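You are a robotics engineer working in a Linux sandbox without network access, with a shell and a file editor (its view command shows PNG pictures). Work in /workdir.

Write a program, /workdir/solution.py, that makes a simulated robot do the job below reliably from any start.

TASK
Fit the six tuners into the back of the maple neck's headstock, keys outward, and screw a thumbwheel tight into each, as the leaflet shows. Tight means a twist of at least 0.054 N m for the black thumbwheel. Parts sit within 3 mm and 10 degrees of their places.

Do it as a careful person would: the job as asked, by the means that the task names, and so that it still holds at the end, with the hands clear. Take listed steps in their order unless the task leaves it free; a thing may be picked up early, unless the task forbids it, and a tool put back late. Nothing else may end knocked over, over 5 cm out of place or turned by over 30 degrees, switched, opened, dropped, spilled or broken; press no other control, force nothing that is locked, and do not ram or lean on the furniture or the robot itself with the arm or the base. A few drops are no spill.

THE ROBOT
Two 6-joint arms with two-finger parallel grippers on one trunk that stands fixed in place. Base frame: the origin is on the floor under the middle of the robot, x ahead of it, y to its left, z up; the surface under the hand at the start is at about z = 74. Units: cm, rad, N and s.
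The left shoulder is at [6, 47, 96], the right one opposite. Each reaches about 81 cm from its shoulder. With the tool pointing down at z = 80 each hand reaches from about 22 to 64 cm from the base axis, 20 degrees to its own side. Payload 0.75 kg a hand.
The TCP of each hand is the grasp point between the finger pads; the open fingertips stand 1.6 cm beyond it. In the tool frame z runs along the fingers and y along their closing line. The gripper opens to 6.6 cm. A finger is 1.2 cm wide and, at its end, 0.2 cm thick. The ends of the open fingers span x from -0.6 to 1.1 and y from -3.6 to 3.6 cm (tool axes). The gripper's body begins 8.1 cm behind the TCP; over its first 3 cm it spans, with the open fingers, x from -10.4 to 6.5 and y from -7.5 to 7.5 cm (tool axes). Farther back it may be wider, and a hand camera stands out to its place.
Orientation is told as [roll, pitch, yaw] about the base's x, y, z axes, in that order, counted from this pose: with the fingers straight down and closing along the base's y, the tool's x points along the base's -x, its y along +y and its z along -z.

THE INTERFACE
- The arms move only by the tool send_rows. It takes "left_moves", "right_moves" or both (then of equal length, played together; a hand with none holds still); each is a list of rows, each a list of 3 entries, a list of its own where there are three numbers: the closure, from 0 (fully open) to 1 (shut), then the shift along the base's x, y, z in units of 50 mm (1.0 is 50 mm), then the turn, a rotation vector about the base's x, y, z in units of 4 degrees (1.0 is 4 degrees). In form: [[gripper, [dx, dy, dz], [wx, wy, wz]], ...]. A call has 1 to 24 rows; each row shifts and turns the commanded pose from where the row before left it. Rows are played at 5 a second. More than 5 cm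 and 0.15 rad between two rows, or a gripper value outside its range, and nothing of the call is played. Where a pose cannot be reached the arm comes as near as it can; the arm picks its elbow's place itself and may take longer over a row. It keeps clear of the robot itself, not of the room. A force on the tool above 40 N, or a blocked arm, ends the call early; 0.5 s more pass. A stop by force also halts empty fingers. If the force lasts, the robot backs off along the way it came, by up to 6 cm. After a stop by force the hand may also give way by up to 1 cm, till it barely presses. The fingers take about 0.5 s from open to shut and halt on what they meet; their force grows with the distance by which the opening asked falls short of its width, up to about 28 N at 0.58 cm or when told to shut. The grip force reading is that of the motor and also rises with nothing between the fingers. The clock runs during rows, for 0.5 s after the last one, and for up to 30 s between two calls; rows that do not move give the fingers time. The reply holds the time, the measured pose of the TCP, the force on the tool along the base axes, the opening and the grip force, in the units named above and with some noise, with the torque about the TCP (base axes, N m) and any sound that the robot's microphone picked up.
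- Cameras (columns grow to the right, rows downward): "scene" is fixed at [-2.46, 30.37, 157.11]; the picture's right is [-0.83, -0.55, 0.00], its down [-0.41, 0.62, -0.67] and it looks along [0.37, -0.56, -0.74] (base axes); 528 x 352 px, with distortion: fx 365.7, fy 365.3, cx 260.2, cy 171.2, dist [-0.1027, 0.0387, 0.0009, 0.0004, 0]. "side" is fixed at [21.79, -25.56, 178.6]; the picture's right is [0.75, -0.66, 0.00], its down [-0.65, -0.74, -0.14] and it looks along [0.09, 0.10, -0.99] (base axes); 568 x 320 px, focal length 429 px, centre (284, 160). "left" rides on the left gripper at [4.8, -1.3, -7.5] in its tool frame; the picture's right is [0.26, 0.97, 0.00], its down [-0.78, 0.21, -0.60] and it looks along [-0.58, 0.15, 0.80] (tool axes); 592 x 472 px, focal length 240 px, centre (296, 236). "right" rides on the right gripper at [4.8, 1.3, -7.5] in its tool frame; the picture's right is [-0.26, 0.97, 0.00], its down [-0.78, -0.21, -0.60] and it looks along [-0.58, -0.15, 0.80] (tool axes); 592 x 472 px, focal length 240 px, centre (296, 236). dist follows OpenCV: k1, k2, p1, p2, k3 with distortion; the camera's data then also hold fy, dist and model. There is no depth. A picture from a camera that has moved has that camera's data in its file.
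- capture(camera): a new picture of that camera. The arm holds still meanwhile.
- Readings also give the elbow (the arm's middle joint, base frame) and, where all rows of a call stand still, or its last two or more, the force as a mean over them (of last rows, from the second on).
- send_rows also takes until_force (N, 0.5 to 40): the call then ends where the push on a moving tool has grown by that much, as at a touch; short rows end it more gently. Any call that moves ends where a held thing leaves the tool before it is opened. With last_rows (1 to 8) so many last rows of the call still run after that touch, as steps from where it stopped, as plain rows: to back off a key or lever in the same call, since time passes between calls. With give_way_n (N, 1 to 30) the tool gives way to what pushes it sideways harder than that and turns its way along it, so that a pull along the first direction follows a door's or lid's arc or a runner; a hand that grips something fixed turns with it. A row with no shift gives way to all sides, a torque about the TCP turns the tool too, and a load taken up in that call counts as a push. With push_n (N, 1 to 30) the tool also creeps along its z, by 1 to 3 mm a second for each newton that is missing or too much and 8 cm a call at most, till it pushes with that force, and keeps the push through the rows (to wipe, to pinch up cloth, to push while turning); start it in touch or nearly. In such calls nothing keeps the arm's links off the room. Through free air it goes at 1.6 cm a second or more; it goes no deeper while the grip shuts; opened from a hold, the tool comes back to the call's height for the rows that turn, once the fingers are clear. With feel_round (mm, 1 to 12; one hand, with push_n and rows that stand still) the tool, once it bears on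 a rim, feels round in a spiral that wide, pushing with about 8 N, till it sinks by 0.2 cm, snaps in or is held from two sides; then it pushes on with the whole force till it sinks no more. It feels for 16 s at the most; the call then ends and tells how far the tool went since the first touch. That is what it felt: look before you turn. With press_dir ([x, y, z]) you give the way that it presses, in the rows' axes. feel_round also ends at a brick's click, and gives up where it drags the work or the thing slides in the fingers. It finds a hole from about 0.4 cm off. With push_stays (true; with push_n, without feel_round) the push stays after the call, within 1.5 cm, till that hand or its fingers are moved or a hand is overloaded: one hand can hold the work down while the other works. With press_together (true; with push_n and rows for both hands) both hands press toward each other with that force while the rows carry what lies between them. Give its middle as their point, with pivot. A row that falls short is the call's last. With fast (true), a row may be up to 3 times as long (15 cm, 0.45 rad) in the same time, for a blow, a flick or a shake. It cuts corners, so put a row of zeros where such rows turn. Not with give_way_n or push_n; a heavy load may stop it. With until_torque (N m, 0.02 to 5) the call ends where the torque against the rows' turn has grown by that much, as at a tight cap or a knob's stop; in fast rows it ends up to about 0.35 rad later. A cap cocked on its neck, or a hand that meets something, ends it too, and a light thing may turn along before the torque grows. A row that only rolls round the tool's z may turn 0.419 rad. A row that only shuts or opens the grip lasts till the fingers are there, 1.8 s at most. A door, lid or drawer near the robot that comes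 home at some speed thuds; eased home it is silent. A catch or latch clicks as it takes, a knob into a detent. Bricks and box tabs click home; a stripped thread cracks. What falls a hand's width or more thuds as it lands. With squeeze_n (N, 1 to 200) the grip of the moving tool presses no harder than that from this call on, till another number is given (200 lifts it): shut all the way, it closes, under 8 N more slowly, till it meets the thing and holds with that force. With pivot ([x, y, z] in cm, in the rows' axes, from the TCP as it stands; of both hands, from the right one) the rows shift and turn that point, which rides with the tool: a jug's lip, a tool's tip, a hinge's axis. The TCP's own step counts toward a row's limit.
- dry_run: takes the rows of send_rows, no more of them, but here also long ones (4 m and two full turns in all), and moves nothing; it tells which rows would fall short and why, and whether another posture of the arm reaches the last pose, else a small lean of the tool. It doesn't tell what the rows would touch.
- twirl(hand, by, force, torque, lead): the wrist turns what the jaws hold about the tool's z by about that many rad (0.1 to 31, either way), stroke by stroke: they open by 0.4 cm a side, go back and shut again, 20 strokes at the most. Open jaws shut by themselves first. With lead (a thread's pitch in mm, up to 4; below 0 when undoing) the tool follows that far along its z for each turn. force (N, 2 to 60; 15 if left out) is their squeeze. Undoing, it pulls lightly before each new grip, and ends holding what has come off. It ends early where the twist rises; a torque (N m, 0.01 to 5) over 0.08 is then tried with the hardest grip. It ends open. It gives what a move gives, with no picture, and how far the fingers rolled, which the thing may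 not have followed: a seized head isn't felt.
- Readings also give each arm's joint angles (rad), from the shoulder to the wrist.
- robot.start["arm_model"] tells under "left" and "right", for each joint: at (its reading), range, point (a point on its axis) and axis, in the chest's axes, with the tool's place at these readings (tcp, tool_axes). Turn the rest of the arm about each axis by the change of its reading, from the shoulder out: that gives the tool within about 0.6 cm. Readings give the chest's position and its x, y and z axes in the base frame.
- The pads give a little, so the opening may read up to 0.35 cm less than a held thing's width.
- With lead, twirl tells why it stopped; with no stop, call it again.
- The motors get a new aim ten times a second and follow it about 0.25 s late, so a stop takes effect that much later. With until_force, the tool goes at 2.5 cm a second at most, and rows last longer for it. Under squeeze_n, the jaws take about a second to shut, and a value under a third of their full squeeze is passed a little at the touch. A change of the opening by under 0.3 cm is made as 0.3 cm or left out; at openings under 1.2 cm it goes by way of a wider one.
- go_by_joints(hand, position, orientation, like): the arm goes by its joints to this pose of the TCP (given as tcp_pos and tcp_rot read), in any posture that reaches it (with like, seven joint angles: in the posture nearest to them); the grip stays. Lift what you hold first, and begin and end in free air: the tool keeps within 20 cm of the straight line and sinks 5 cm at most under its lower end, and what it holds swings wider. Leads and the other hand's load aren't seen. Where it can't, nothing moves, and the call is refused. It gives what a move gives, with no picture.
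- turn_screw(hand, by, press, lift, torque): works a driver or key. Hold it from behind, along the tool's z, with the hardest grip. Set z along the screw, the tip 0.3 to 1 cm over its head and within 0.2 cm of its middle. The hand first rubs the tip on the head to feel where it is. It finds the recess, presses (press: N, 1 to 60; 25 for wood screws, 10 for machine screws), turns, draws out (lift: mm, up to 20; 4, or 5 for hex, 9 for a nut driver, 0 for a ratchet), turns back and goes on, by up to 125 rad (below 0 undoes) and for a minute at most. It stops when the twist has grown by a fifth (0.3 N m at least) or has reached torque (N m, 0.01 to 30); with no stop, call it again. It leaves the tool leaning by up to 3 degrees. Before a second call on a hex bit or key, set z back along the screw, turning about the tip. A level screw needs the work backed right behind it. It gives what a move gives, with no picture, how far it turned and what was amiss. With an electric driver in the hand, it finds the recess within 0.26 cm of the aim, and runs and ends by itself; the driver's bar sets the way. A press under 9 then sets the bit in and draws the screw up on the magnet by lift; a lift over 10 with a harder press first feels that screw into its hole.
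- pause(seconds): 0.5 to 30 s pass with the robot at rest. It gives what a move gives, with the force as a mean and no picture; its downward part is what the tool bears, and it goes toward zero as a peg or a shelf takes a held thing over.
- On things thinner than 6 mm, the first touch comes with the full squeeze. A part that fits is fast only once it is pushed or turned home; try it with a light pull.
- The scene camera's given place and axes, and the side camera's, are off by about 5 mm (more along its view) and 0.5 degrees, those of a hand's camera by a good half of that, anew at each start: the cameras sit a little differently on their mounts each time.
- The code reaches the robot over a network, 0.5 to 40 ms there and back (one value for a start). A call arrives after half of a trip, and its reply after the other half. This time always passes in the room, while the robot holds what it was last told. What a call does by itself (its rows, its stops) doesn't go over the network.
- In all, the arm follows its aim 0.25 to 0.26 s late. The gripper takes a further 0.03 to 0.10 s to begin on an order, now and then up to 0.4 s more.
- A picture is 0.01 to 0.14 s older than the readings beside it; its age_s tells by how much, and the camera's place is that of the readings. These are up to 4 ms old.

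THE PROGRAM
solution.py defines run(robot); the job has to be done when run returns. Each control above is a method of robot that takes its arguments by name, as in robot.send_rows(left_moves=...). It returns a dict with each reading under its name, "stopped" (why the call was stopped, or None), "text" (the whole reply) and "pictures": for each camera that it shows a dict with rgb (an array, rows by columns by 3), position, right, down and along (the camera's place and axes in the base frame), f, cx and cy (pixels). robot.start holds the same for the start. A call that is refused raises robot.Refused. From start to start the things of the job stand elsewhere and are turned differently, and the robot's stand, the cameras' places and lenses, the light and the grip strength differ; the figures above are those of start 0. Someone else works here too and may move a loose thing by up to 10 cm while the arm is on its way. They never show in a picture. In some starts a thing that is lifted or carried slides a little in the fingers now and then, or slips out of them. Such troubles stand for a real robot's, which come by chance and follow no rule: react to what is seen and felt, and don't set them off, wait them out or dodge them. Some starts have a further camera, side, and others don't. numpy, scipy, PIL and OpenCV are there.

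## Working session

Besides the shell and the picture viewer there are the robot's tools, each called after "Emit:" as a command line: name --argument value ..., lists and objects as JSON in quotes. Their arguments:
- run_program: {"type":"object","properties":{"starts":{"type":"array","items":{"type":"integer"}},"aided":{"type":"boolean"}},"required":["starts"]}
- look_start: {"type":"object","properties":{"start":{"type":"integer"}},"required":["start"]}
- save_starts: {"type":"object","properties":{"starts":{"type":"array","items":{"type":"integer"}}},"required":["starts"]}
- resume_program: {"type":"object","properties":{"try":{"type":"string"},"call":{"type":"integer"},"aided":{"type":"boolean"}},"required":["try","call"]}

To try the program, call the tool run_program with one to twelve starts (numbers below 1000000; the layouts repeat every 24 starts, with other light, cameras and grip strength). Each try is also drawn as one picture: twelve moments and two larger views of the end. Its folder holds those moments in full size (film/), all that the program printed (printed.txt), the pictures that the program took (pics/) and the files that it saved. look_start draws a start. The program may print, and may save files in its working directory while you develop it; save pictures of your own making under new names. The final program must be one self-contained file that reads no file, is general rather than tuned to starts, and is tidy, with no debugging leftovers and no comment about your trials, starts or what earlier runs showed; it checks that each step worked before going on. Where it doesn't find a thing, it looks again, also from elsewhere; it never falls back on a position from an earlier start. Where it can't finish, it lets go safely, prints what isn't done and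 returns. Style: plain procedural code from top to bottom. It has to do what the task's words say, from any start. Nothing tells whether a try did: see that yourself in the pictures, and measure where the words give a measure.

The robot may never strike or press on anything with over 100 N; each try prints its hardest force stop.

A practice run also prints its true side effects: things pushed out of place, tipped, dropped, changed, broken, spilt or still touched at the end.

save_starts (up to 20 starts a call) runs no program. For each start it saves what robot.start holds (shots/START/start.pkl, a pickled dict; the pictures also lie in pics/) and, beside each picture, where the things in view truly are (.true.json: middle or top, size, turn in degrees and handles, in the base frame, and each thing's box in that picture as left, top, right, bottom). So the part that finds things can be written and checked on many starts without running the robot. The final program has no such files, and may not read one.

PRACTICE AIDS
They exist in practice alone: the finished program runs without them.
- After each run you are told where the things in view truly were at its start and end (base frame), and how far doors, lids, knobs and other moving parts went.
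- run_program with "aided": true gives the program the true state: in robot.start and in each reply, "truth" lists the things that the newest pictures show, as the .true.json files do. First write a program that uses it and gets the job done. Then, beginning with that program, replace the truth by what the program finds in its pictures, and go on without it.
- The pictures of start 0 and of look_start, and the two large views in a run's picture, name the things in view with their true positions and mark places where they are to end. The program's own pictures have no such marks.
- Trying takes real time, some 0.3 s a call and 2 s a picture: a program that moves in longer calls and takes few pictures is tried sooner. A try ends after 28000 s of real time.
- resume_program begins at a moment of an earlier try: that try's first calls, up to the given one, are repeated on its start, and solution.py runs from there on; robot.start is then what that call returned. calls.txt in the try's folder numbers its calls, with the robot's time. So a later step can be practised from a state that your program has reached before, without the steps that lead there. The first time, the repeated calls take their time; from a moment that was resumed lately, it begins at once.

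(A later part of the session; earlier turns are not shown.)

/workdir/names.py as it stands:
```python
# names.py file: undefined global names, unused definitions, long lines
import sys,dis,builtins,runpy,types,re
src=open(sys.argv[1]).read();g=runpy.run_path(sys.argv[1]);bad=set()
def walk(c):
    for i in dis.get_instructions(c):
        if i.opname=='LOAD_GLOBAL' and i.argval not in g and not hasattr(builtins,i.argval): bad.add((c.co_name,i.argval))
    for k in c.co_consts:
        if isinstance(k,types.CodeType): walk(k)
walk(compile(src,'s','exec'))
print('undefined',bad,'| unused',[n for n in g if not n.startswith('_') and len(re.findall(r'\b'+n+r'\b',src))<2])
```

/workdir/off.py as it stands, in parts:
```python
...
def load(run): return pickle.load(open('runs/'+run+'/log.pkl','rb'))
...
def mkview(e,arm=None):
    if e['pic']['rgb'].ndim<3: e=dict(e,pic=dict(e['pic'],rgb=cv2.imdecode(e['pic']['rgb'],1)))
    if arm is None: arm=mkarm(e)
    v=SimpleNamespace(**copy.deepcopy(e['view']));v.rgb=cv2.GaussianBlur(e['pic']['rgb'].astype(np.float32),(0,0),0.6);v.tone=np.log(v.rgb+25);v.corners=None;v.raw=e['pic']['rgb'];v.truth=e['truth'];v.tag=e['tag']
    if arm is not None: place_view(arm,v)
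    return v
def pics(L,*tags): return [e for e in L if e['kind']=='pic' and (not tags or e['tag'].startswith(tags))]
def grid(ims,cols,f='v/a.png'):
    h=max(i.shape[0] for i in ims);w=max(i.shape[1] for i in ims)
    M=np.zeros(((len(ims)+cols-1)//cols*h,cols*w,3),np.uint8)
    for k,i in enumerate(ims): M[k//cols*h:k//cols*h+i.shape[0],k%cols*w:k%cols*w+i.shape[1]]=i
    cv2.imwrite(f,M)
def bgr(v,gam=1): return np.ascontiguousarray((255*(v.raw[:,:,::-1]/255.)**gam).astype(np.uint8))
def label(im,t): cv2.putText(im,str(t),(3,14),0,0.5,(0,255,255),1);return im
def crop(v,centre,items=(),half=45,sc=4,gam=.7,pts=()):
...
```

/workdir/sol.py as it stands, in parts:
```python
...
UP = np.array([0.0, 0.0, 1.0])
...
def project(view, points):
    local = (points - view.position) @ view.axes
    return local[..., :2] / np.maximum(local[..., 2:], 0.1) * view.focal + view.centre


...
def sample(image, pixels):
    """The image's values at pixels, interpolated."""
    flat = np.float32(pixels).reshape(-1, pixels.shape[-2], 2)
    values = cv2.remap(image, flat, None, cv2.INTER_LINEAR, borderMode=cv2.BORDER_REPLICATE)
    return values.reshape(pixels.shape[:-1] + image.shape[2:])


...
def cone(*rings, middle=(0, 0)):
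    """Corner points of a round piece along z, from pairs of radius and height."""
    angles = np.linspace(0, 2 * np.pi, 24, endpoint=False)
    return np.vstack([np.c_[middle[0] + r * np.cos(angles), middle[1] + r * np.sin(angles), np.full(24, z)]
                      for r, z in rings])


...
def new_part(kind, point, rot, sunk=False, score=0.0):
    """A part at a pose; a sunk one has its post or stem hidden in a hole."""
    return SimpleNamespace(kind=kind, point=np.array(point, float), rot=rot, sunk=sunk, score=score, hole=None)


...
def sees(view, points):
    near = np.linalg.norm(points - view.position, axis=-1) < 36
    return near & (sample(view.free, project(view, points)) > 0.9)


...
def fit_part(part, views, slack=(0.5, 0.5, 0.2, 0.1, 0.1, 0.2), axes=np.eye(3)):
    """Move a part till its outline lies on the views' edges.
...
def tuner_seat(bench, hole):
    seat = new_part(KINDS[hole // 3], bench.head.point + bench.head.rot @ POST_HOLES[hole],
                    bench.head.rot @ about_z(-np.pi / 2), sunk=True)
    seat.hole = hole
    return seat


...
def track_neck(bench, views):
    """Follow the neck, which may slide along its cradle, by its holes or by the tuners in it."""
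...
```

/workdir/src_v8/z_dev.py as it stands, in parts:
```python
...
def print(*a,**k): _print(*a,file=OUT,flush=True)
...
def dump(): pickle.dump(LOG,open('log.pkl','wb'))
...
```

View /workdir/runs/050_start218/film.png

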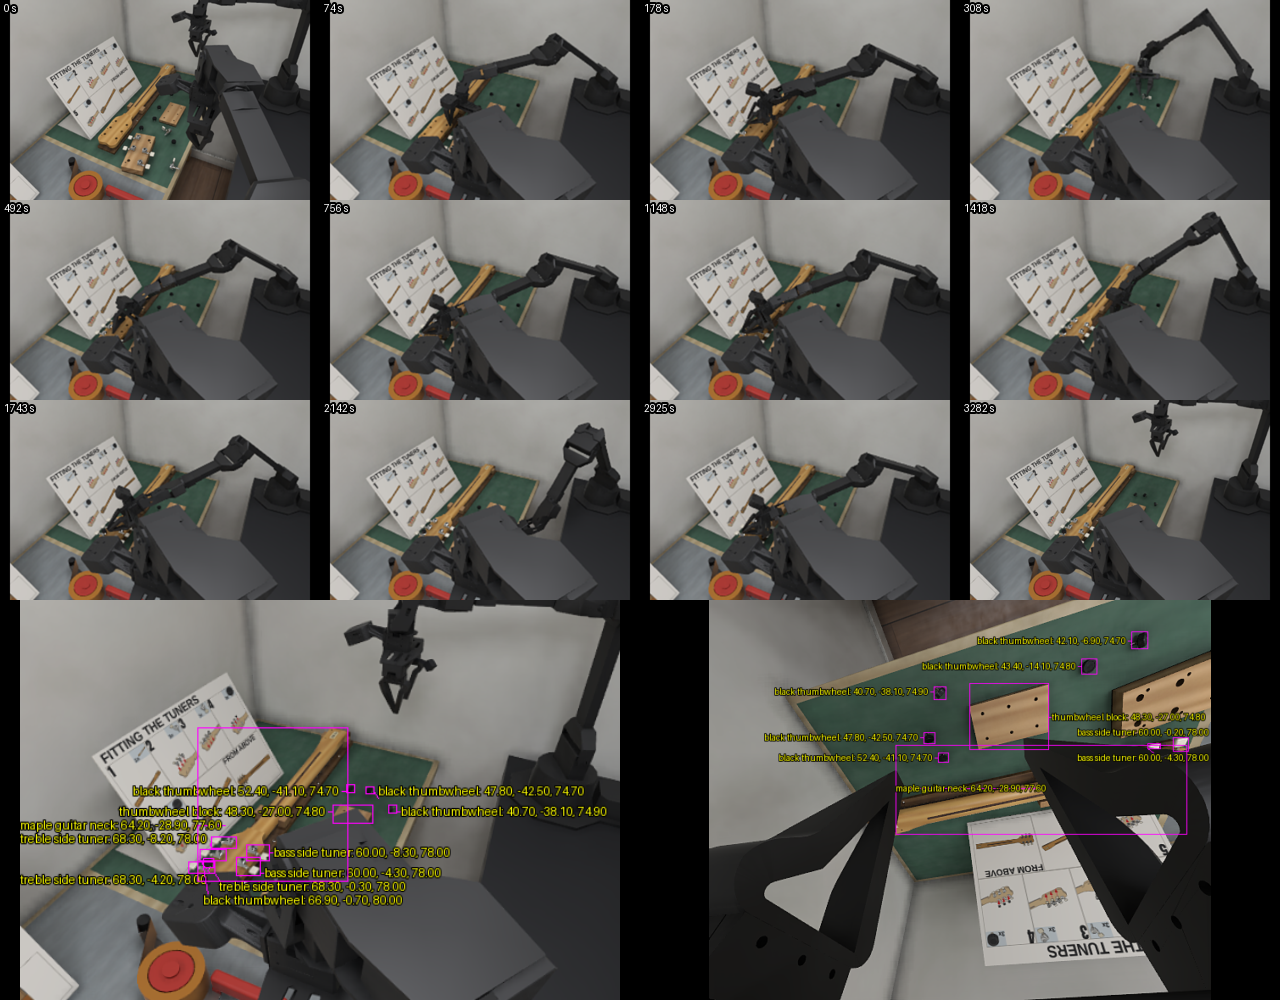

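```bash
cd /workdir; ls runs/050_start218; ls runs/050_start218/pics | wc -l; cat t42.py; head -5 runs/050_start218/calls.txt | cut -c1-300; cat rs.py; cat b.sh; cat src/z_dev.py
```

```text
calls.txt
film
film.png
pics
printed.txt
solution.py
728
from off import *
L=load(sys.argv[1]);a,b=int(sys.argv[2]),int(sys.argv[3]);prev=None
for e in L:
    if e['kind']=='go' and a<=e['n']<=b:
        A=mkarm(e);s=''
        if A.held is not None:
            p=held_part(A);c=p.point+(p.rot@[-.4,1.45*(1 if p.kind=='treble' else -1),-.6] if p.kind!='wheel' else 0);last=c
            s=f"part{p.point.round(2)} r{np.degrees(turn_vector(p.rot@about_z(np.pi/2))).round(0)}"
        else: c=A.point
        t=min(e['truth'],key=lambda t:np.linalg.norm(t['centre']-c))
        print(e['n'],e['tag'][:5],s or A.point.round(2),'dq',((A.q-prev.q)*1000).round() if prev else '','lead',((A.aim-A.q-softness(A.q)[0])*1000).round(),'o',A.opening,t['centre'],t['yaw'],t['tilt']);prev=A
1 1.6 s send_rows
2 2.3 s go_by_joints
3 5.6 s send_rows
4 5.7 s capture
5 7.7 s send_rows
# rs.py run call exp : dev build that resumes from a mark or any logged call
import sys,pickle,zlib,base64,os,sol
L=pickle.load(open(f'runs/{sys.argv[1]}/log.pkl','rb'));M=[e for e in L if e['kind']=='mark'];n=int(sys.argv[2])
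e=[e for e in M if e['n']==n]
if e: e=e[0]
else:
    print([e['n'] for e in M])
    e=dict(n=n,arm=[e for e in L if e['n']==n][-1]['arm'],bench=[e for e in L if e['n']<=n and e.get('bench')][-1]['bench'],d=M[0]['d'])
os.system(f'./b.sh {sys.argv[3]}')
open('solution.py','a').write('\nBLOB=%r\n'%base64.b64encode(zlib.compress(pickle.dumps(e))))
#!/bin/bash
# b.sh exp: dev build
cd /workdir/src; cat [a-h]_*.py z_dev.py $1.py > ../solution.py; cat [a-h]_*.py > ../sol.py


# ---- dev
import pickle,time,base64,zlib
np.set_printoptions(precision=2,suppress=True,linewidth=200)
_print=print;OUT=open('out.txt','w')
def print(*a,**k): _print(*a,file=OUT,flush=True)
LOG=[];TAG=[''];G=SimpleNamespace(arm=None,bench=None,d=np.zeros(3),n=0)
_snap=snap;_play=play
class Proxy:
    def __init__(s,r): s.r=r;s.start=r.start;s.Refused=r.Refused;s.truth=r.start.get('truth') or []
    def __getattr__(s,k):
        f=getattr(s.r,k)
        def call(**a):
            c=f(**a);G.n+=1;s.truth=c.get('truth') or []
            if k=='capture': s.raw=c['pictures'][a['camera']]
            return c
        return call
def state(arm): return pickle.loads(pickle.dumps({k:v for k,v in vars(arm).items() if k not in('robot','reading')}))
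def bstate():
    if G.bench is None: return None
    def cl(x):
        if isinstance(x,list): return [cl(y) for y in x]
        if isinstance(x,SimpleNamespace): return SimpleNamespace(**{k:cl(v) for k,v in vars(x).items() if k!='views'})
        return x.copy() if isinstance(x,np.ndarray) else x
    return cl(G.bench)
def snap(arm):
    v=_snap(arm);d={k:x for k,x in vars(v).items() if k not in('rgb','tone','free','corners')}
    pic=dict(arm.robot.raw);pic['rgb']=cv2.imencode('.png',pic['rgb'])[1]
    LOG.append(dict(kind='pic',tag=TAG[0],view=d,pic=pic,truth=arm.robot.truth,arm=state(arm),t=arm.reading['time'],n=G.n,bench=bstate()));return v
def play(arm,aims,opening=None,**o):
    r=_play(arm,aims,opening,**o)
    x=[l for l in arm.reading['text'].split('\n') if not l.startswith(('left','right','chest','time'))]
    x=[l for l in x if not l.startswith('stops so far')]
    if x and ('push_n' not in o or 'limit' in str(x) or 'VERB' in globals()): print('!!',G.n,TAG[0],arm.reading['time'],x)
    LOG.append(dict(kind='go',tag=TAG[0],arm=state(arm),t=arm.reading['time'],n=G.n,truth=arm.robot.truth,text=x,rd={k:v for k,v in arm.reading.items() if k.startswith('right')}));return r
def dump(): pickle.dump(LOG,open('log.pkl','wb'))
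def desc(R): return f"h{np.degrees(np.arctan2(R[1,2],R[0,2])):.0f} l{np.degrees(np.arccos(-R[2,2])):.0f}{' flip' if R[2,0]>.05 else ''} s{np.degrees(np.arcsin(R[2,1])):.0f}"
def centre(p): return p.point+(p.rot@[-.4,1.45*(1 if p.kind=='treble' else -1),-.6] if p.kind!='wheel' else 0)
def tr(p):
    T=[t for t in G.arm.robot.truth if t['name'].startswith({'wheel':'black'}.get(p.kind,p.kind))]
    if not T: return ''
    t=min(T,key=lambda t:np.linalg.norm(t['centre']-centre(p)+G.d));return f" |true{np.array(t['centre'])+G.d-centre(p)} y{t['yaw']:.0f} t{t['tilt']}"
def pd(p,t=True):
    if p is None: return 'None'
    return f"{p.kind[0]}{'*' if p.sunk else ''}{p.point} y{np.degrees(np.arctan2(p.rot[1,0],p.rot[0,0])):.0f} t{np.degrees(np.arccos(np.clip(p.rot[2,2],-1,1))):.0f} s{p.score:.2f}"+(f" hole{p.hole}" if p.hole is not None else '')+(tr(p) if t else '')
def wrap(name,show,tag=True):
    if name not in globals(): return
    f=globals()[name]
    def g(*a,**k):
        old=TAG[0]
        if tag: TAG[0]=name
        t=time.process_time();r=f(*a,**k);TAG[0]=old
        s=show(r,*a)
        if s is not None: print(f"[{G.n} {G.arm.reading['time']:.0f}s c{time.process_time()-t:.0f}] {name}: {s}",flush=True)
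        return r
    globals()[name]=g
def sh_head(r,arm):
    n=[t for t in arm.robot.start.get('truth') or [] if 'neck' in t['name']]
    if n and r: G.d=np.r_[r.point[:2]-np.array(n[0]['centre'][:2])-[0,24.2],0]
    return r and f"{r.point} yaw {np.degrees(turn_vector(r.rot)[2]):.1f} d{G.d} err{arm.joint_error*1000}"
def sh_hold(r,arm,v):
    p=held_part(arm);return f"{r} open{arm.opening} at{(p.point-arm.point)@arm.rot} hold{arm.held.point} z{arm.held.rot[:,2]} {pd(p)}"
wrap('find_headstock',sh_head)
wrap('survey',lambda r,arm,b:f"{[x[[0,1,6]].round(1).tolist() for x in b.blocks]}"+''.join('\n     '+pd(p) for p in b.loose))
wrap('inspect',lambda r,arm,b,p:f"{pd(r)} n={len(b.loose)}")
wrap('take',lambda r,arm,b,p,pose,hold:f"{r} w{hold.width} {desc(hand_at(pose,hold)[1])} open{arm.opening} "+(pd(held_part(arm)) if arm.held else ''))
wrap('still_there',lambda r,p,v:(lambda s:f"{r} {s:.2f}" if s<.6 else None)(fit_part(p,[v],(0.1, 0.1, 0.1, 0.05, 0.05, 0.05)).score),False)
wrap('check_hold',sh_hold,False)
wrap('carry',lambda r,arm,*a:pd(r,False)+' '+desc(arm.rot))
wrap('press_down',lambda r,arm,*a:f"{pd(held_part(arm))}" if arm.held else f"{arm.point} f{arm.reading['right_contact_force']}")
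wrap('twist_home',lambda r,arm,b,p,t:f'{pd(p)} {desc(arm.rot)}')
wrap('plan_twist',lambda r,*a:r and f'{r[0].tolist()[0]} {r[0][-1]} {desc(r[1])}' or 'NONE')
wrap('press_home',lambda r,arm,b,p:f"{pd(p)} {desc(arm.rot)}")
wrap('move_to',lambda r,arm,p,*a:None if r else f'FAILED off{arm.point-p}',False)
wrap('lay_down',lambda r,arm,b,p:pd(b.loose[-1]))
wrap('insert',lambda r,arm,t,*a:f"{r} off{held_part(arm).point-t.point} {pd(held_part(arm))}")
wrap('plan_push',lambda r,*a:r and f'{r[0]} {r[1]} {desc(r[2])}' or 'NONE')
wrap('let_go',lambda r,*a:None)
wrap('stroke',lambda r,*a:None if r else 'FAILED')
wrap('tighten',lambda r,*a:None)
wrap('plan_strokes',lambda r,*a:r and f"l{np.degrees(np.arccos(-r[0].rot[2,2])):.0f} {r[1][[0,-1]]}" or 'NONE')
wrap('review',lambda r,arm,b,h:f"{h} head{b.head.point[:2]} true{[(np.array(t['centre'])+G.d+[0,24.2,1])[:2] for t in arm.robot.truth if 'neck' in t['name']][:1]} n={len(b.loose)} {pd(b.tuners[h])}"+(f"\n        {pd(b.wheels[h])}" if b.wheels[h] else ''))
def mark(r,arm,b,*a):
    LOG.append(dict(kind='mark',n=G.n,arm=state(arm),bench=bstate(),d=G.d));return f"MARK {''.join(str(sum(bool(x[h]) for x in(b.tuners,b.wheels,[t>=PAST_STOP for t in b.turns]))) for h in range(6))} turns{np.round(b.turns,1)}"
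wrap('next_step',mark)
def resume(robot,blob):
    e=pickle.loads(zlib.decompress(base64.b64decode(blob)));G.n=e['n'];G.d=e['d']
    arm=SimpleNamespace(robot=robot,**e['arm']);arm.reading=robot.start;note_reading(arm,robot.start);G.arm=arm;G.bench=e['bench'];return arm,e['bench']
def begin(robot):
    arm=G.arm=take_arm(robot)
    head=find_headstock(arm)
    bench=G.bench=new_bench(head)
    survey(arm,bench);print(mark(0,arm,bench),G.n);return arm,bench
_gw=grip_wheel
def grip_wheel(arm,hold):
    z=arm.point[2];n=G.n;r=_gw(arm,hold)
    if G.n>n+1 or not r: print(f"     w[{G.n}] grip_wheel {r} dz {arm.point[2]-z:.2f} open {arm.opening}")
    return r
```

```bash
cd /workdir && cat src/x3.py && ./b.sh x3 && python3 names.py sol.py && cmp sol.py runs/050_start218/solution.py && echo same-as-tried
```

```text
MOST_SETBACKS=globals().get('MS',8)
def run(robot):
    robot=Proxy(robot)
    try:
        arm,bench=resume(robot,BLOB) if 'BLOB' in globals() else begin(robot)
        work(arm,bench)
        travel(arm,np.array([44,-38,103.]),TOOL_DOWN,FULL_OPENING)
        _print('END',mark(0,arm,bench),arm.reading['time'])
    finally: dump()
undefined set() | unused ['run']
same-as-tried
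```

Emit:
run_program --starts '[218]' --aided true

```text
start 218: the program ran to its end; ended at 1779 s after 1095 calls; force stops 1, the hardest at 40 N; side effects: none; picture: runs/051_start218/film.png
truly, at the start (base frame, cm): treble side tuner middle [37.0, -1.8, 75.3], turned 96.0 degrees; treble side tuner middle [54.9, 0.3, 76.6], turned -80.0 degrees; treble side tuner middle [55.9, -5.1, 76.6], turned -80.0 degrees; bass side tuner middle [46.7, 4.5, 76.6], turned -80.0 degrees; bass side tuner middle [47.7, -1.0, 76.6], turned -80.0 degrees; bass side tuner middle [47.1, -15.3, 75.3], turned 164.0 degrees; black thumbwheel middle [41.7, -11.6, 74.8], turned 92.0 degrees; black thumbwheel middle [54.3, -40.1, 74.8], turned -78.0 degrees; black thumbwheel middle [54.5, -20.4, 74.8], turned -138.0 degrees; black thumbwheel middle [57.2, -13.0, 74.8], turned 64.0 degrees; black thumbwheel middle [39.4, -37.4, 74.8], turned 108.0 degrees; black thumbwheel middle [55.8, -28.2, 74.8], turned -82.0 degrees; thumbwheel block middle [48.3, -27.0, 74.8], turned -90.0 degrees; maple guitar neck middle [64.3, -29.2, 77.6], turned -90.0 degrees; tuner block middle [51.3, -0.5, 75.6], turned -80.0 degrees; red tape gun middle [55.7, 19.4, 76.9], turned 2.0 degrees
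truly, at the end (base frame, cm): treble side tuner middle [68.5, -8.3, 78.0], turned -92.0 degrees; treble side tuner middle [68.5, -4.2, 78.0], turned -86.0 degrees; treble side tuner middle [68.6, -0.3, 78.0], turned -92.0 degrees; bass side tuner middle [60.1, -4.3, 78.0], turned -89.0 degrees; bass side tuner middle [60.2, -0.2, 78.0], turned -93.0 degrees; bass side tuner middle [60.2, -8.2, 78.0], turned -93.0 degrees; black thumbwheel middle [43.7, -14.3, 74.7], turned -72.0 degrees; black thumbwheel middle [67.1, -0.7, 80.1], turned 44.0 degrees; black thumbwheel middle [54.5, -20.4, 74.8], turned -138.0 degrees; black thumbwheel middle [57.2, -13.0, 74.8], turned 64.0 degrees; black thumbwheel middle [40.7, -3.5, 74.7], turned 22.0 degrees; black thumbwheel middle [55.8, -28.2, 74.8], turned -82.0 degrees; thumbwheel block middle [48.3, -27.0, 74.8], turned -90.0 degrees; maple guitar neck middle [64.3, -28.9, 77.6], turned -90.0 degrees; brown carton back bottom flap middle [44.4, 42.5, 75.1], turned to 0.0 degrees (shut 90.0, open 0.0); brown carton right wall middle [53.3, 39.0, 74.4], turned to 2.0 degrees (shut 90.0, open 0.0)
truly, parts that move: brown carton back bottom flap turns from 90 (shut) to 0 (open) degrees: 0 at the start, 0 to 0 on the way, 0 at the end; brown carton right wall turns from 90 (shut) to 0 (open) degrees: 2 at the start, 2 to 2 on the way, 2 at the end; brown carton right bottom flap turns from 90 (shut) to 0 (open) degrees: -0 at the start, -0 to -0 on the way, -0 at the end
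END MARK 111111 turns[0 0 0 0 0 0] 1779.3
```

```bash
cd /workdir && grep -n "MARK 111111" runs/051_start218/out.txt | head -1; awk '/MARK 111111/{f=1} f' runs/051_start218/out.txt | cut -c1-210 | head -90
```

```text
86:[328 635s c6] next_step: MARK 111111 turns[0 0 0 0 0 0]
[328 635s c6] next_step: MARK 111111 turns[0 0 0 0 0 0]
[334 649s c1] inspect: w[ 54.81 -39.88  74.82] y-4 t3 s0.91 |true[-0.15  0.04 -0.02] y-78 t0 n=6
[346 667s c0] take: True w1.8 h-3 l58 s2 open1.76 w[ 54.76 -39.79  75.91] y176 t3 s0.00 |true[-0.1   0.14  0.09] y-77 t1
[347 667s c0] check_hold: True open1.76 at[ 0.45 -0.03  0.19] hold[-0.06 -0.02  0.49] z[-0.86 -0.   -0.51] w[ 54.76 -39.82  75.91] y176 t2 s0.00 |true[-0.1   0.17 -0.01] y-77 t1
[351 674s c0] check_hold: True open1.76 at[ 0.44 -0.    0.19] hold[-0.06  0.    0.47] z[-0.86 -0.   -0.51] w[67.13 -0.59 81.46] y-140 t0 s0.00 |true[0.03 0.05 0.14] y-34 t2
[351 674s c0] carry: w*[67.29 -0.64 80.3 ] y-140 t0 s0.00 hole2 h40 l59 s1
[353 677s c0] insert: True off[ 0.1  -0.02 -0.17] w[67.4  -0.65 80.13] y-140 t0 s0.00 |true[0.06 0.01 0.17] y-34 t1
[362 690s c1] review: 2 head[64.68 -4.58] true[array([64.56, -4.65])] n=5 t*[67.48 -0.56 78.53] y-90 t2 s0.50 |true[-0.08 -0.1   0.02] y-92 t0
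        w*[67.5  -0.53 80.14] y0 t1 s0.62 |true[-0.13 -0.11  0.16] y-34 t0
[362 690s c4] next_step: MARK 112111 turns[0 0 0 0 0 0]
[362 690s c0] plan_strokes: l60 [47.1 27.1]
[372 704s c0] move_to: FAILED off[-0.58 -0.08 -0.67]
[373 706s c0] stroke: FAILED
[381 718s c1] review: 2 head[64.49 -4.7 ] true[array([64.56, -4.75])] n=5 t*[67.25 -0.64 78.57] y-91 t1 s0.48 |true[ 0.04  0.02 -0.01] y-91 t0
        w*[67.23 -0.64 80.21] y0 t1 s0.70 |true[ 0.03 -0.01  0.09] y-34 t0
[381 718s c1] next_step: MARK 112111 turns[0 0 0 0 0 0]
[381 718s c0] plan_strokes: l60 [47.11 27.11]
     w[385] grip_wheel True dz 0.08 open 1.76
     w[393] grip_wheel True dz 0.14 open 1.76
[415 774s c0] move_to: FAILED off[-0.53  0.42  1.25]
[416 776s c0] stroke: FAILED
[423 786s c1] review: 2 head[64.49 -4.7 ] true[array([64.56, -4.75])] n=5 t*[67.21 -0.68 78.57] y-92 t1 s0.50 |true[-0.03 -0.01  0.  ] y-93 t0
        w*[67.21 -0.62 80.15] y0 t1 s0.72 |true[-0.05 -0.03  0.15] y-101 t0
[423 786s c1] next_step: MARK 112111 turns[0.  0.  0.2 0.  0.  0. ]
[423 786s c0] plan_strokes: l60 [47.11 27.11]
     w[427] grip_wheel True dz 0.07 open 1.76
     w[442] grip_wheel True dz 0.12 open 1.76
     w[458] grip_wheel True dz 0.04 open 1.79
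     w[466] grip_wheel True dz 0.19 open 1.76
     w[487] grip_wheel True dz 0.08 open 1.79
     w[494] grip_wheel True dz 0.18 open 1.76
     w[527] grip_wheel True dz 0.01 open 1.79
     w[546] grip_wheel True dz 0.21 open 1.76
     w[559] grip_wheel False dz 0.35 open 1.76
[562 998s c0] stroke: FAILED
[568 1008s c1] review: 2 head[64.5  -4.57] true[array([64.56, -4.65])] n=5 t*[67.25 -0.54 78.54] y-88 t1 s0.49 |true[-0.04 -0.06  0.03] y-90 t0
        w*[67.24 -0.52 80.08] y0 t1 s0.66 |true[-0.08 -0.02  0.12] y4 t0
[568 1008s c2] next_step: MARK 112111 turns[0. 0. 1. 0. 0. 0.]
[568 1008s c0] plan_strokes: l60 [47.19 27.19]
[616 1084s c0] move_to: FAILED off[-0.43  0.37  1.24]
[617 1086s c0] stroke: FAILED
[623 1096s c1] review: 2 head[64.5  -4.57] true[array([64.56, -4.55])] n=5 t*[67.41 -0.48 78.54] y-88 t2 s0.45 |true[-0.1  -0.14  0.01] y-93 t0
[623 1096s c2] next_step: MARK 111111 turns[0 0 0 0 0 0]
[629 1110s c1] inspect: w[ 39.88 -37.22  74.77] y1 t4 s0.88 |true[-0.12  0.08  0.03] y108 t0 n=5
[639 1124s c0] take: True w1.8 h103 l59 s3 open1.79 w[ 39.58 -37.55  76.24] y-76 t4 s0.00 |true[-0.02  0.1   0.06] y110 t1
[640 1124s c0] check_hold: True open1.79 at[ 0.37 -0.03  0.11] hold[-0.1  -0.02  0.37] z[-0.85 -0.01 -0.52] w[ 39.61 -37.53  76.27] y-76 t3 s0.00 |true[-0.05  0.08  0.03] y110 t1
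[644 1132s c0] check_hold: True open1.79 at[ 0.38 -0.03  0.12] hold[-0.1  -0.01  0.39] z[-0.85 -0.01 -0.52] w[67.39 -0.42 82.14] y-140 t1 s0.00 |true[-0.03 -0.03  0.06] y46 t3
[644 1132s c0] carry: w*[67.38 -0.52 80.3 ] y-140 t0 s0.00 hole2 h40 l59 s1
[654 1144s c0] insert: False off[0.24 0.12 1.35] w[67.62 -0.4  81.65] y-140 t2 s0.00 |true[-0.06  0.05  0.15] y44 t2
[656 1145s c0] check_hold: True open1.76 at[ 0.33 -0.    0.09] hold[-0.09  0.01  0.33] z[-0.86 -0.01 -0.51] w[67.42 -0.59 81.72] y-141 t1 s0.00 |true[-0.06 -0.06  0.08] y44 t2
[656 1145s c0] carry: w*[67.35 -0.54 80.3 ] y-140 t0 s0.00 hole2 h40 l60 s2
[665 1155s c0] move_to: FAILED off[0.17 0.02 0.56]
[665 1155s c0] insert: False off[ 0.05 -0.06  1.41] w[67.4  -0.6  81.71] y-140 t2 s0.00 |true[-0.04  0.05  0.09] y44 t2
[667 1157s c0] check_hold: True open1.76 at[0.33 0.01 0.09] hold[-0.09  0.02  0.33] z[-0.86 -0.01 -0.51] w[67.2  -0.65 81.73] y-141 t2 s0.00 |true[-0.04  0.    0.07] y44 t2
[667 1157s c0] carry: w*[67.38 -0.52 80.3 ] y-140 t0 s0.00 hole2 h40 l61 s2
[676 1168s c0] move_to: FAILED off[0.11 0.12 0.56]
[676 1168s c0] insert: False off[-0.02 -0.12  1.41] w[67.37 -0.64 81.71] y-140 t1 s0.00 |true[-0.01 -0.01  0.09] y44 t1
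[678 1169s c0] check_hold: True open1.76 at[0.31 0.01 0.09] hold[-0.09  0.01  0.31] z[-0.86 -0.01 -0.51] w[67.29 -0.8  81.76] y-141 t1 s0.00 |true[-0.03 -0.05  0.14] y44 t1
[678 1169s c0] carry: w*[67.42 -0.54 80.3 ] y-140 t0 s0.00 hole2 h40 l60 s2
[688 1181s c0] insert: False off[0.07 0.18 1.38] w[67.48 -0.36 81.68] y-140 t2 s0.00 |true[-0.12 -0.09  0.12] y42 t11
[699 1198s c0] lay_down: w[40.98 -3.75 74.62] y-141 t1 s1.00 |true[0.08 0.5  0.08] y22 t47
[707 1211s c1] review: 2 head[64.5  -4.57] true[array([64.56, -4.55])] n=5 t*[67.31 -0.49 78.57] y-92 t1 s0.48 |true[-0.03 -0.    0.01] y-93 t0
        w*[67.3  -0.48 80.09] y0 t1 s0.68 |true[-0.04 -0.06  0.11] y-77 t0
[707 1211s c4] next_step: MARK 112111 turns[0 0 0 0 0 0]
[707 1211s c0] plan_strokes: l60 [47.19 27.19]
[717 1224s c0] move_to: FAILED off[-0.95 -0.55 -0.34]
[718 1226s c0] stroke: FAILED
[727 1242s c1] review: 2 head[64.5  -4.57] true[array([64.56, -4.65])] n=5 t*[67.25 -0.54 78.57] y-91 t1 s0.47 |true[-0.06 -0.08 -0.01] y-93 t0
        w*[67.25 -0.5  80.08] y0 t1 s0.64 |true[-0.09 -0.04  0.12] y-78 t0
[727 1242s c1] next_step: MARK 112111 turns[0 0 0 0 0 0]
[727 1242s c0] plan_strokes: l60 [47.19 27.19]
     w[759] grip_wheel True dz 0.03 open 1.79
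     w[795] grip_wheel True dz 0.06 open 1.76
     w[816] grip_wheel True dz 0.18 open 1.79
     w[859] grip_wheel True dz 0.12 open 1.79
[875 1466s c0] move_to: FAILED off[-0.37  0.41  1.28]
[876 1468s c0] stroke: FAILED
[882 1477s c2] review: 2 head[64.63 -4.43] true[array([64.66, -4.45])] n=5 t*[67.51 -0.39 78.54] y-89 t1 s0.44 |true[-0.11 -0.07  0.04] y-94 t0
[882 1477s c3] next_step: MARK 111111 turns[0 0 0 0 0 0]
[888 1489s c1] inspect: w[ 42.04 -11.36  74.72] y2 t4 s0.90 |true[0.02 0.02 0.08] y92 t0 n=5
[910 1519s c0] take: True w1.8 h-20 l57 s-3 open1.79 w[ 41.75 -11.53  76.29] y167 t4 s0.00 |true[0.01 0.08 0.11] y94 t1
[911 1519s c0] check_hold: True open1.79 at[0.36 0.01 0.34] hold[0.12 0.01 0.48] z[-0.87  0.   -0.49] w[ 41.74 -11.52  76.24] y167 t5 s0.00 |true[0.02 0.07 0.16] y94 t1
[914 1525s c0] check_hold: True open1.79 at[0.36 0.04 0.35] hold[0.12 0.03 0.49] z[-0.86  0.   -0.5 ] w[67.23 -0.6  81.67] y-137 t1 s0.00 |true[0.03 0.05 0.13] y150 t4
[914 1525s c0] carry: w*[67.5  -0.42 80.3 ] y-140 t0 s0.00 hole2 h43 l61 s-0
[923 1538s c0] move_to: FAILED off[-0.2   0.26  0.94]
[923 1538s c0] insert: False off[-0.2   0.26  1.79] w[67.3  -0.15 82.09] y-137 t1 s0.00 |true[0.06 0.11 0.11] y150 t3
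[925 1539s c0] check_hold: True open1.79 at[0.36 0.05 0.35] hold[0.12 0.04 0.49] z[-0.86  0.01 -0.51] w[66.36  0.54 82.59] y-134 t1 s0.00 |true[0.1  0.01 0.11] y153 t3
[929 1544s c0] check_hold: True open1.79 at[0.35 0.06 0.35] hold[0.12 0.05 0.49] z[-0.86  0.01 -0.51] w[67.4  -0.41 81.74] y-140 t1 s0.00 |true[ 0.06 -0.03  0.16] y147 t2
[929 1544s c0] carry: w*[67.54 -0.4  80.3 ] y-140 t0 s0.00 hole2 h40 l59 s-1
[939 1556s c0] insert: False off[0.21 0.18 1.31] w[67.75 -0.22 81.61] y-140 t2 s0.00 |true[ 0.01 -0.02  0.19] y147 t2
```

```bash
cd /workdir && cat off.py && grep -n "def fit_part" -A62 sol.py | sed -n 24,62p
```

```text
import pickle,sys,copy,time
from sol import *
import sol
np.set_printoptions(precision=3,suppress=True,linewidth=200)
def load(run): return pickle.load(open('runs/'+run+'/log.pkl','rb'))
def mkarm(e): return SimpleNamespace(**copy.deepcopy(e['arm']))
def mkview(e,arm=None):
    if e['pic']['rgb'].ndim<3: e=dict(e,pic=dict(e['pic'],rgb=cv2.imdecode(e['pic']['rgb'],1)))
    if arm is None: arm=mkarm(e)
    v=SimpleNamespace(**copy.deepcopy(e['view']));v.rgb=cv2.GaussianBlur(e['pic']['rgb'].astype(np.float32),(0,0),0.6);v.tone=np.log(v.rgb+25);v.corners=None;v.raw=e['pic']['rgb'];v.truth=e['truth'];v.tag=e['tag']
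    if arm is not None: place_view(arm,v)
    return v
def pics(L,*tags): return [e for e in L if e['kind']=='pic' and (not tags or e['tag'].startswith(tags))]
def grid(ims,cols,f='v/a.png'):
    h=max(i.shape[0] for i in ims);w=max(i.shape[1] for i in ims)
    M=np.zeros(((len(ims)+cols-1)//cols*h,cols*w,3),np.uint8)
    for k,i in enumerate(ims): M[k//cols*h:k//cols*h+i.shape[0],k%cols*w:k%cols*w+i.shape[1]]=i
    cv2.imwrite(f,M)
def bgr(v,gam=1): return np.ascontiguousarray((255*(v.raw[:,:,::-1]/255.)**gam).astype(np.uint8))
def label(im,t): cv2.putText(im,str(t),(3,14),0,0.5,(0,255,255),1);return im
def crop(v,centre,items=(),half=45,sc=4,gam=.7,pts=()):
    cen=project(v,np.array(centre,float)).round().astype(int)
    im=cv2.getRectSubPix(bgr(v,gam),(2*half+1,2*half+1),(float(cen[0]),float(cen[1])))
    im=cv2.resize(im,None,fx=sc,fy=sc,interpolation=cv2.INTER_CUBIC)
    for X in items:
        P=(project(v,X)-cen+half+.5)*sc-.5
        cv2.polylines(im,[np.int32(cv2.convexHull(np.float32(P))*8)],True,(0,0,255),1,cv2.LINE_AA,3)
    for X in pts:
        for p in ((project(v,X)-cen+half+.5)*sc-.5).reshape(-1,2): cv2.circle(im,tuple(int(a) for a in p.round()),1,(0,0,255),-1)
    return im

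def calibrated(L):
    P=pics(L,'head','find');arm=mkarm(P[-1]);arm.reading=None
    V=[mkview(e,arm) for e in P];obs=[(v,camera_over_headstock(v)) for v in V]
    nr=sol.note_reading;sol.note_reading=lambda *a:0
    head=calibrate(arm,[o for o in obs if o[1] is not None]);sol.note_reading=nr
    return arm,head
def cached(run):
    import os
    L=load(run);f=f'runs/{run}/cal.pkl'
    if not os.path.exists(f): pickle.dump(calibrated(L),open(f,'wb'))
    return (L,)+pickle.load(open(f,'rb'))
801-        point, rot, change = point + axes @ step[:3], turn(axes @ step[3:]) @ rot, change + step
802-    score = (weights * np.exp(-((offsets - rows @ step) / 0.1) ** 2)).sum() / max(len(weights), 20)
803-    return new_part(part.kind, point, rot, part.sunk, score - 0.02 * np.linalg.norm(change / slack))
804-
805-
806-def cornerness(view):
807-    if view.corners is None:
808-        gray = view.tone.mean(2)
809-        dx, dy = cv2.Sobel(gray, -1, 1, 0) / 8, cv2.Sobel(gray, -1, 0, 1) / 8
810-        a, b, c = (cv2.GaussianBlur(product, (0, 0), 4) for product in (dx * dx, dx * dy, dy * dy))
811-        view.corners = np.sqrt(np.maximum((a + c) / 2 - np.hypot((a - c) / 2, b), 0))
812-    return view.corners
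813-
814-
815-def mean_over(views, images, points):
816-    """The mean of the views' images at points, and the number of views that see each."""
817-    seen = np.array([sees(view, points) for view in views])
818-    values = np.array([sample(image, project(view, points)) for view, image in zip(views, images)])
819-    return (values * seen).sum(0) / np.maximum(seen.sum(0), 1), seen.sum(0)
820-
821-
822-def busy_spots(views, points):
823-    """Those of a grid of points at which all views show fine detail, and how much."""
824-    mean, count = mean_over(views, [np.log(cornerness(view) + 0.005) for view in views], points)
825-    detail = ndimage.gaussian_filter(np.exp(mean) * (count > 1), 1.5)
826-    peaks = (detail == ndimage.maximum_filter(detail, 7)) & (detail > 0.018)
827-    return list(zip(points[peaks], detail[peaks]))
828-
829-
830-def woodiness(view):
831-    """1 where a pixel has the warm colour of wood, -1 where it has the mat's green, else nearly 0."""
832-    red, green, blue = np.log(view.rgb + 8).transpose(2, 0, 1)
833-    mat = (green - red > 0.15) & (view.free > 0)
834-    wood = red - blue > 0.5 + (np.median((red - blue)[mat]) if mat.any() else 0)
835-    return np.float32(np.where(wood, 1, np.where(mat, -1, -0.3)))
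836-
837-
838-# ---------------------------------------------------------------- the bench
839-
```

```bash
cd /workdir && cat > t100.py <<'E'
from off import *
L=load(sys.argv[1]);a,b=int(sys.argv[2]),int(sys.argv[3])
P=[e for e in pics(L,'review') if a<=e['n']<=b]
ims=[];full=[]
for e in P:
    v=mkview(e);B=e['bench'];h=int(sys.argv[4]);seat=tuner_seat(B,h)
    w=new_part('wheel',seat.point+1.5*UP,np.eye(3),True)
    ims.append(label(crop(v,w.point,[],half=45,sc=4),f"{e['n']} d{np.linalg.norm(v.position-w.point):.1f}"));full.append(bgr(v,.8))
grid(ims,3);grid(full[:3],3,'v/b.png')
E
python3 t100.py 051_start218 560 625 2
```

```text
(no output)
```

View /workdir/v/a.png

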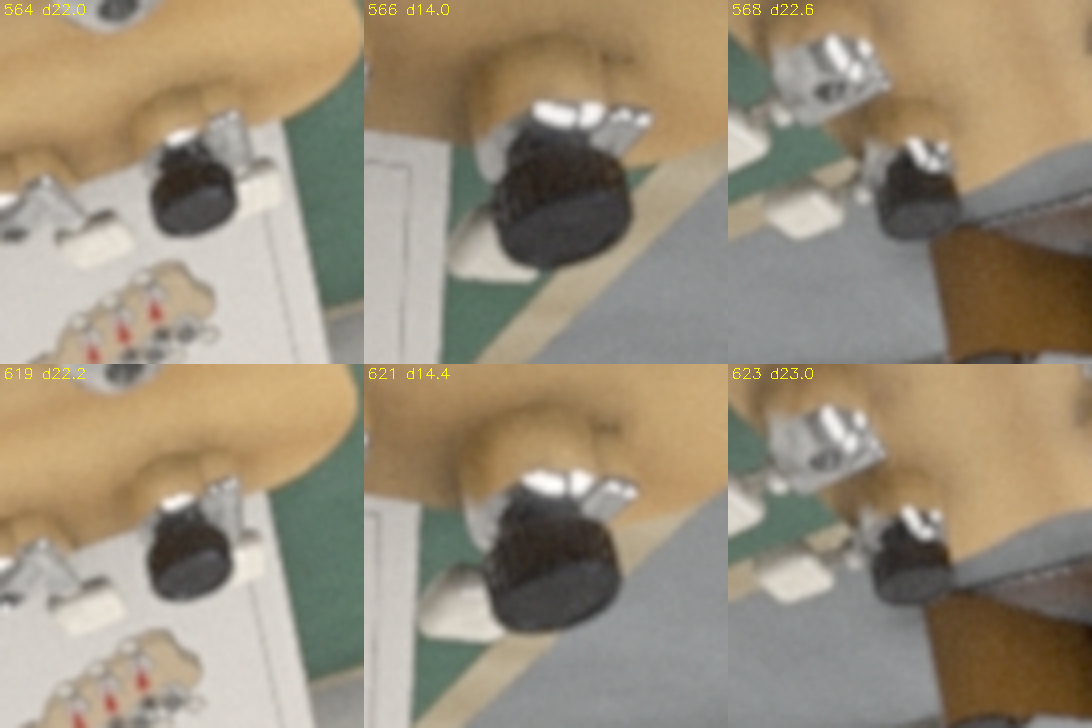

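```bash
cd /workdir && ls runs/*/log.pkl | wc -l && ls -d runs/04[3-9]* runs/051* | tr '\n' ' ' && cat > t101.py <<'E'
from off import *
import glob,os,re
from multiprocessing import Pool
def dark(w,views):
    pts=w.point+np.vstack([cone((0.65,0.8),(0.3,0.8)),[[0,0,.8]]])
    out=[]
    for v in views:
        val=sample(v.rgb,project(v,pts)).max(1)
        ref=np.percentile(v.rgb[:360:4,::4].max(2),75)
        out.append((np.percentile(val,80),ref,sees(v,pts).mean()))
    return np.array(out)
def one(run):
    L=load(run);P=pics(L,'review');R=[]
    holes={int(m[0]):int(m[1]) for m in re.findall(r'\[(\d+) \d+s c\d+\] review: (\d)',open(f'runs/{run}/out.txt').read())}
    d=[e for e in L if e['kind']=='mark'][0]['d']
    for k,e in enumerate(P):
        if e['n'] not in holes or k<2: continue
        h=holes[e['n']];V=[mkview(x) for x in P[k-2:k+1]];B=copy.deepcopy(e['bench'])
        track_neck(B,V);seat=tuner_seat(B,h);t=fit_part(seat,V)
        G=[new_part("wheel",t.point+z*UP,np.eye(3),True) for z in (1.4,1.7,2.0)]
        w=max((fit_part(g,V,(0.15,0.15,0.3,0.05,0.05,0.05)) for g in G),key=belief)
        T=[np.array(x['centre'])+d for v in V for x in v.truth if x['name'].startswith('black')]
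        on=[x for x in T if np.linalg.norm(x[:2]-seat.point[:2])<.6 and x[2]>79.8]
        R.append(dict(run=run,n=e['n'],h=h,on=on[0][2] if on else 0,score=w.score,off=w.point-t.point,z=w.point[2],dk=dark(w,V),dk0=dark(new_part('wheel',seat.point+1.55*UP,np.eye(3)),V),ts=t.score,had=B.tuners[h] is not None,x=seat.point[0]))
    return R
if __name__=='__main__':
    runs=[r.split('/')[1] for r in sorted(glob.glob('runs/04[4-9]*/log.pkl')+glob.glob('runs/051*/log.pkl'))]
    R=sum(Pool(2).map(one,runs,1),[]);pickle.dump(R,open('dk.pkl','wb'));print(len(R))
E
time OMP_NUM_THREADS=1 timeout 570 python3 t101.py
```

```text
115
runs/043_start151 runs/044_start151 runs/045_start170 runs/045_start173 runs/045_start175 runs/045_start177 runs/045_start178 runs/045_start179 runs/045_start180 runs/045_start182 runs/045_start183 runs/045_start188 runs/046_start175 runs/047_start189 runs/047_start190 runs/047_start191 runs/047_start192 runs/047_start193 runs/047_start194 runs/047_start195 runs/047_start196 runs/047_start197 runs/047_start198 runs/047_start199 runs/047_start200 runs/048_start190 runs/049_start201 runs/049_start202 runs/049_start203 runs/049_start204 runs/049_start205 runs/049_start206 runs/049_start207 runs/049_start208 runs/049_start209 runs/049_start210 runs/049_start211 runs/049_start212 runs/051_start218 1095
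real	3m22.383s
user	6m32.961s
sys	0m2.780s
```

```bash
cd /workdir && cat > t102.py <<'E'
import pickle,numpy as np
np.set_printoptions(precision=2,suppress=True,linewidth=200)
R=pickle.load(open('dk.pkl','rb'))
q=[0,1,5,50,95,99,100]
for name,S in (('on',[r for r in R if r['on']]),('off',[r for r in R if not r['on']])):
    print(name,len(S),'score',np.percentile([r['score'] for r in S],q))
    for k in ('dk','dk0'):
        print('  ',k,'abs median',np.percentile([np.median(r[k][:,0]) for r in S],q),'ratio median',np.percentile([np.median(r[k][:,0]/r[k][:,1]) for r in S],q),'max',np.percentile([np.max(r[k][:,0]/r[k][:,1]) for r in S],q))
    print('   off',np.percentile([np.linalg.norm(r['off'][:2]) for r in S],q),np.percentile([r['off'][2] for r in S],q))
for r in sorted([r for r in R if r['on']],key=lambda r:r['score'])[:14]: print(r['run'],r['n'],r['h'],r['on'],round(r['score'],2),r['off'],r['dk'][:,0]/r['dk'][:,1])
print()
for r in sorted([r for r in R if r['on']],key=lambda r:-np.median(r['dk'][:,0]/r['dk'][:,1]))[:6]: print(r['run'],r['n'],r['h'],r['on'],round(r['score'],2),r['off'],r['dk'][:,0],r['dk'][:,1])
print()
for r in sorted([r for r in R if not r['on']],key=lambda r:np.median(r['dk'][:,0]/r['dk'][:,1]))[:8]: print(r['run'],r['n'],r['h'],r['on'],round(r['score'],2),r['off'],r['dk'][:,0],r['dk'][:,1])
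print()
for r in sorted([r for r in R if not r['on']],key=lambda r:-r['score'])[:8]: print(r['run'],r['n'],r['h'],r['on'],round(r['score'],2),r['off'],r['dk'][:,0],r['dk'][:,1])
print('tuner scores',np.percentile([r['ts'] for r in R if r['had']],q))
for r in sorted([r for r in R if r['had']],key=lambda r:r['ts'])[:14]: print(r['run'],r['n'],r['h'],r['on'],round(r['ts'],2))
E
python3 t102.py
```

```text
on 873 score [0.45 0.63 0.71 0.88 0.93 0.94 0.96]
   dk abs median [17.01 22.37 24.49 30.76 50.07 54.92 58.98] ratio median [0.15 0.16 0.16 0.19 0.28 0.29 0.36] max [0.2  0.2  0.21 0.27 0.4  0.49 0.95]
   dk0 abs median [20.09 22.72 24.83 31.96 52.19 62.2  93.04] ratio median [0.15 0.16 0.17 0.2  0.29 0.37 0.57] max [0.2  0.2  0.21 0.29 0.49 0.74 1.02]
   off [0.   0.   0.   0.02 0.06 0.25 0.32] [1.23 1.28 1.31 1.37 1.61 1.65 1.79]
off 222 score [0.16 0.28 0.31 0.44 0.52 0.54 0.56]
   dk abs median [111.55 114.32 128.79 157.46 191.82 200.43 205.37] ratio median [0.82 0.85 0.87 0.95 1.13 1.19 1.21] max [0.88 0.91 0.94 1.05 1.24 1.36 1.4 ]
   dk0 abs median [107.99 113.29 129.33 155.4  189.55 199.28 204.93] ratio median [0.84 0.86 0.87 0.95 1.12 1.16 1.21] max [0.9  0.91 0.94 1.04 1.23 1.31 1.39]
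   off [0.   0.01 0.02 0.07 0.18 0.2  0.22] [1.13 1.15 1.21 1.51 1.97 2.04 2.06]
049_start210 514 2 80.3 0.45 [-0.1  -0.22  1.6 ] [0.2  0.22 0.25]
047_start190 676 2 80.3 0.49 [-0.19  0.1   1.75] [0.24 0.25 0.31]
051_start218 623 2 80.2 0.58 [-0.01  0.02  1.5 ] [0.33 0.25 0.27]
051_start218 1071 2 80.1 0.58 [-0.03  0.06  1.49] [0.41 0.36 0.28]
051_start218 980 2 80.1 0.58 [-0.03  0.04  1.5 ] [0.41 0.29 0.28]
051_start218 882 2 80.1 0.59 [-0.04  0.04  1.48] [0.37 0.28 0.28]
047_start190 657 2 80.4 0.61 [-0.05  0.21  1.79] [0.2  0.23 0.34]
051_start218 362 2 80.3 0.62 [0.02 0.03 1.61] [0.36 0.28 0.3 ]
051_start218 1059 2 80.1 0.62 [-0.05  0.03  1.49] [0.35 0.28 0.28]
045_start170 734 2 80.2 0.63 [-0.03  0.01  1.59] [0.33 0.24 0.27]
045_start170 774 2 80.2 0.63 [-0.03  0.01  1.54] [0.31 0.26 0.28]
049_start210 573 2 80.0 0.63 [ 0.06 -0.01  1.3 ] [0.19 0.2  0.69]
045_start170 2543 2 80.0 0.64 [-0.01  0.04  1.33] [0.28 0.25 0.3 ]
051_start218 727 2 80.2 0.64 [-0.    0.04  1.51] [0.34 0.26 0.28]

051_start218 1071 2 80.1 0.58 [-0.03  0.06  1.49] [65.46 55.76 49.37] [157.88 153.54 177.  ]
045_start170 1888 5 80.3 0.83 [ 0.02 -0.    1.6 ] [50.96 32.76 52.72] [165.66 150.66 171.68]
047_start199 802 2 80.0 0.78 [-0.01  0.02  1.36] [59.07 49.82 57.16] [197.01 175.36 190.48]
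051_start218 381 2 80.3 0.7 [-0.01  0.01  1.64] [59.14 41.18 54.45] [161.79 163.74 181.75]
051_start218 362 2 80.3 0.62 [0.02 0.03 1.61] [53.27 46.53 50.41] [149.42 165.39 170.57]
047_start199 1298 5 80.3 0.87 [0.01 0.01 1.6 ] [50.89 37.79 54.44] [173.53 164.08 178.67]

049_start207 273 3 0 0.46 [-0.17 -0.05  1.45] [142.9  151.72 123.99] [178.58 150.34 150.72]
045_start180 957 5 0 0.51 [0.01 0.01 1.28] [122.62 146.19 188.33] [178.58 172.84 191.38]
049_start205 297 3 0 0.46 [-0.16 -0.06  1.46] [150.48 155.33 136.67] [177.73 156.83 165.09]
047_start195 120 1 0 0.45 [-0.03 -0.05  2.04] [171.61 163.29 161.  ] [188.62 195.37 189.84]
049_start210 164 0 0 0.43 [-0.02 -0.03  1.65] [141.21 140.53  82.01] [149.09 165.14 173.86]
047_start189 122 1 0 0.41 [ 0.06 -0.12  1.37] [145.89 151.37 102.06] [153.29 177.22 157.47]
047_start196 251 3 0 0.47 [-0.08 -0.03  1.34] [189.85 198.16 179.39] [221.43 198.07 211.69]
049_start207 108 1 0 0.46 [ 0.01 -0.03  1.4 ] [161.12 139.58 145.77] [182.53 168.03 169.65]

045_start182 139 1 0 0.56 [-0.02 -0.03  1.36] [128.39 129.68 146.12] [141.01 139.18 144.12]
045_start188 243 4 0 0.55 [-0.14 -0.09  1.28] [158.18 179.47 172.21] [165.18 174.94 183.02]
047_start198 384 3 0 0.54 [-0.16 -0.04  1.51] [113.61 141.   127.83] [132.16 126.52 132.48]
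047_start200 240 4 0 0.54 [-0.05 -0.05  1.32] [141.45 151.18 152.85] [149.97 154.06 172.16]
045_start179 123 1 0 0.53 [ 0.   -0.06  1.22] [169.47 161.56 166.35] [182.86 187.34 188.9 ]
049_start204 327 3 0 0.53 [-0.19 -0.1   1.5 ] [123.01 146.32 124.33] [137.59 138.82 151.77]
049_start201 110 1 0 0.53 [ 0.01 -0.08  1.21] [150.95 140.15 145.92] [157.86 162.66 157.76]
045_start179 307 3 0 0.52 [-0.15 -0.05  1.51] [161.47 158.16 165.86] [185.4  158.66 183.08]
tuner scores [0.26 0.36 0.5  0.66 0.77 0.8  0.82]
045_start180 957 5 0 0.26
045_start183 1531 3 80.3 0.33
045_start178 1555 4 80.4 0.34
047_start190 429 2 80.2 0.34
048_start190 435 2 80.2 0.34
045_start178 1729 4 80.3 0.35
045_start178 1660 4 80.3 0.35
047_start190 657 2 80.4 0.35
047_start192 912 5 80.4 0.36
047_start190 597 2 80.2 0.37
047_start190 676 2 80.3 0.38
047_start190 489 2 80.4 0.39
047_start190 517 2 80.3 0.39
049_start210 429 2 80.1 0.41
```

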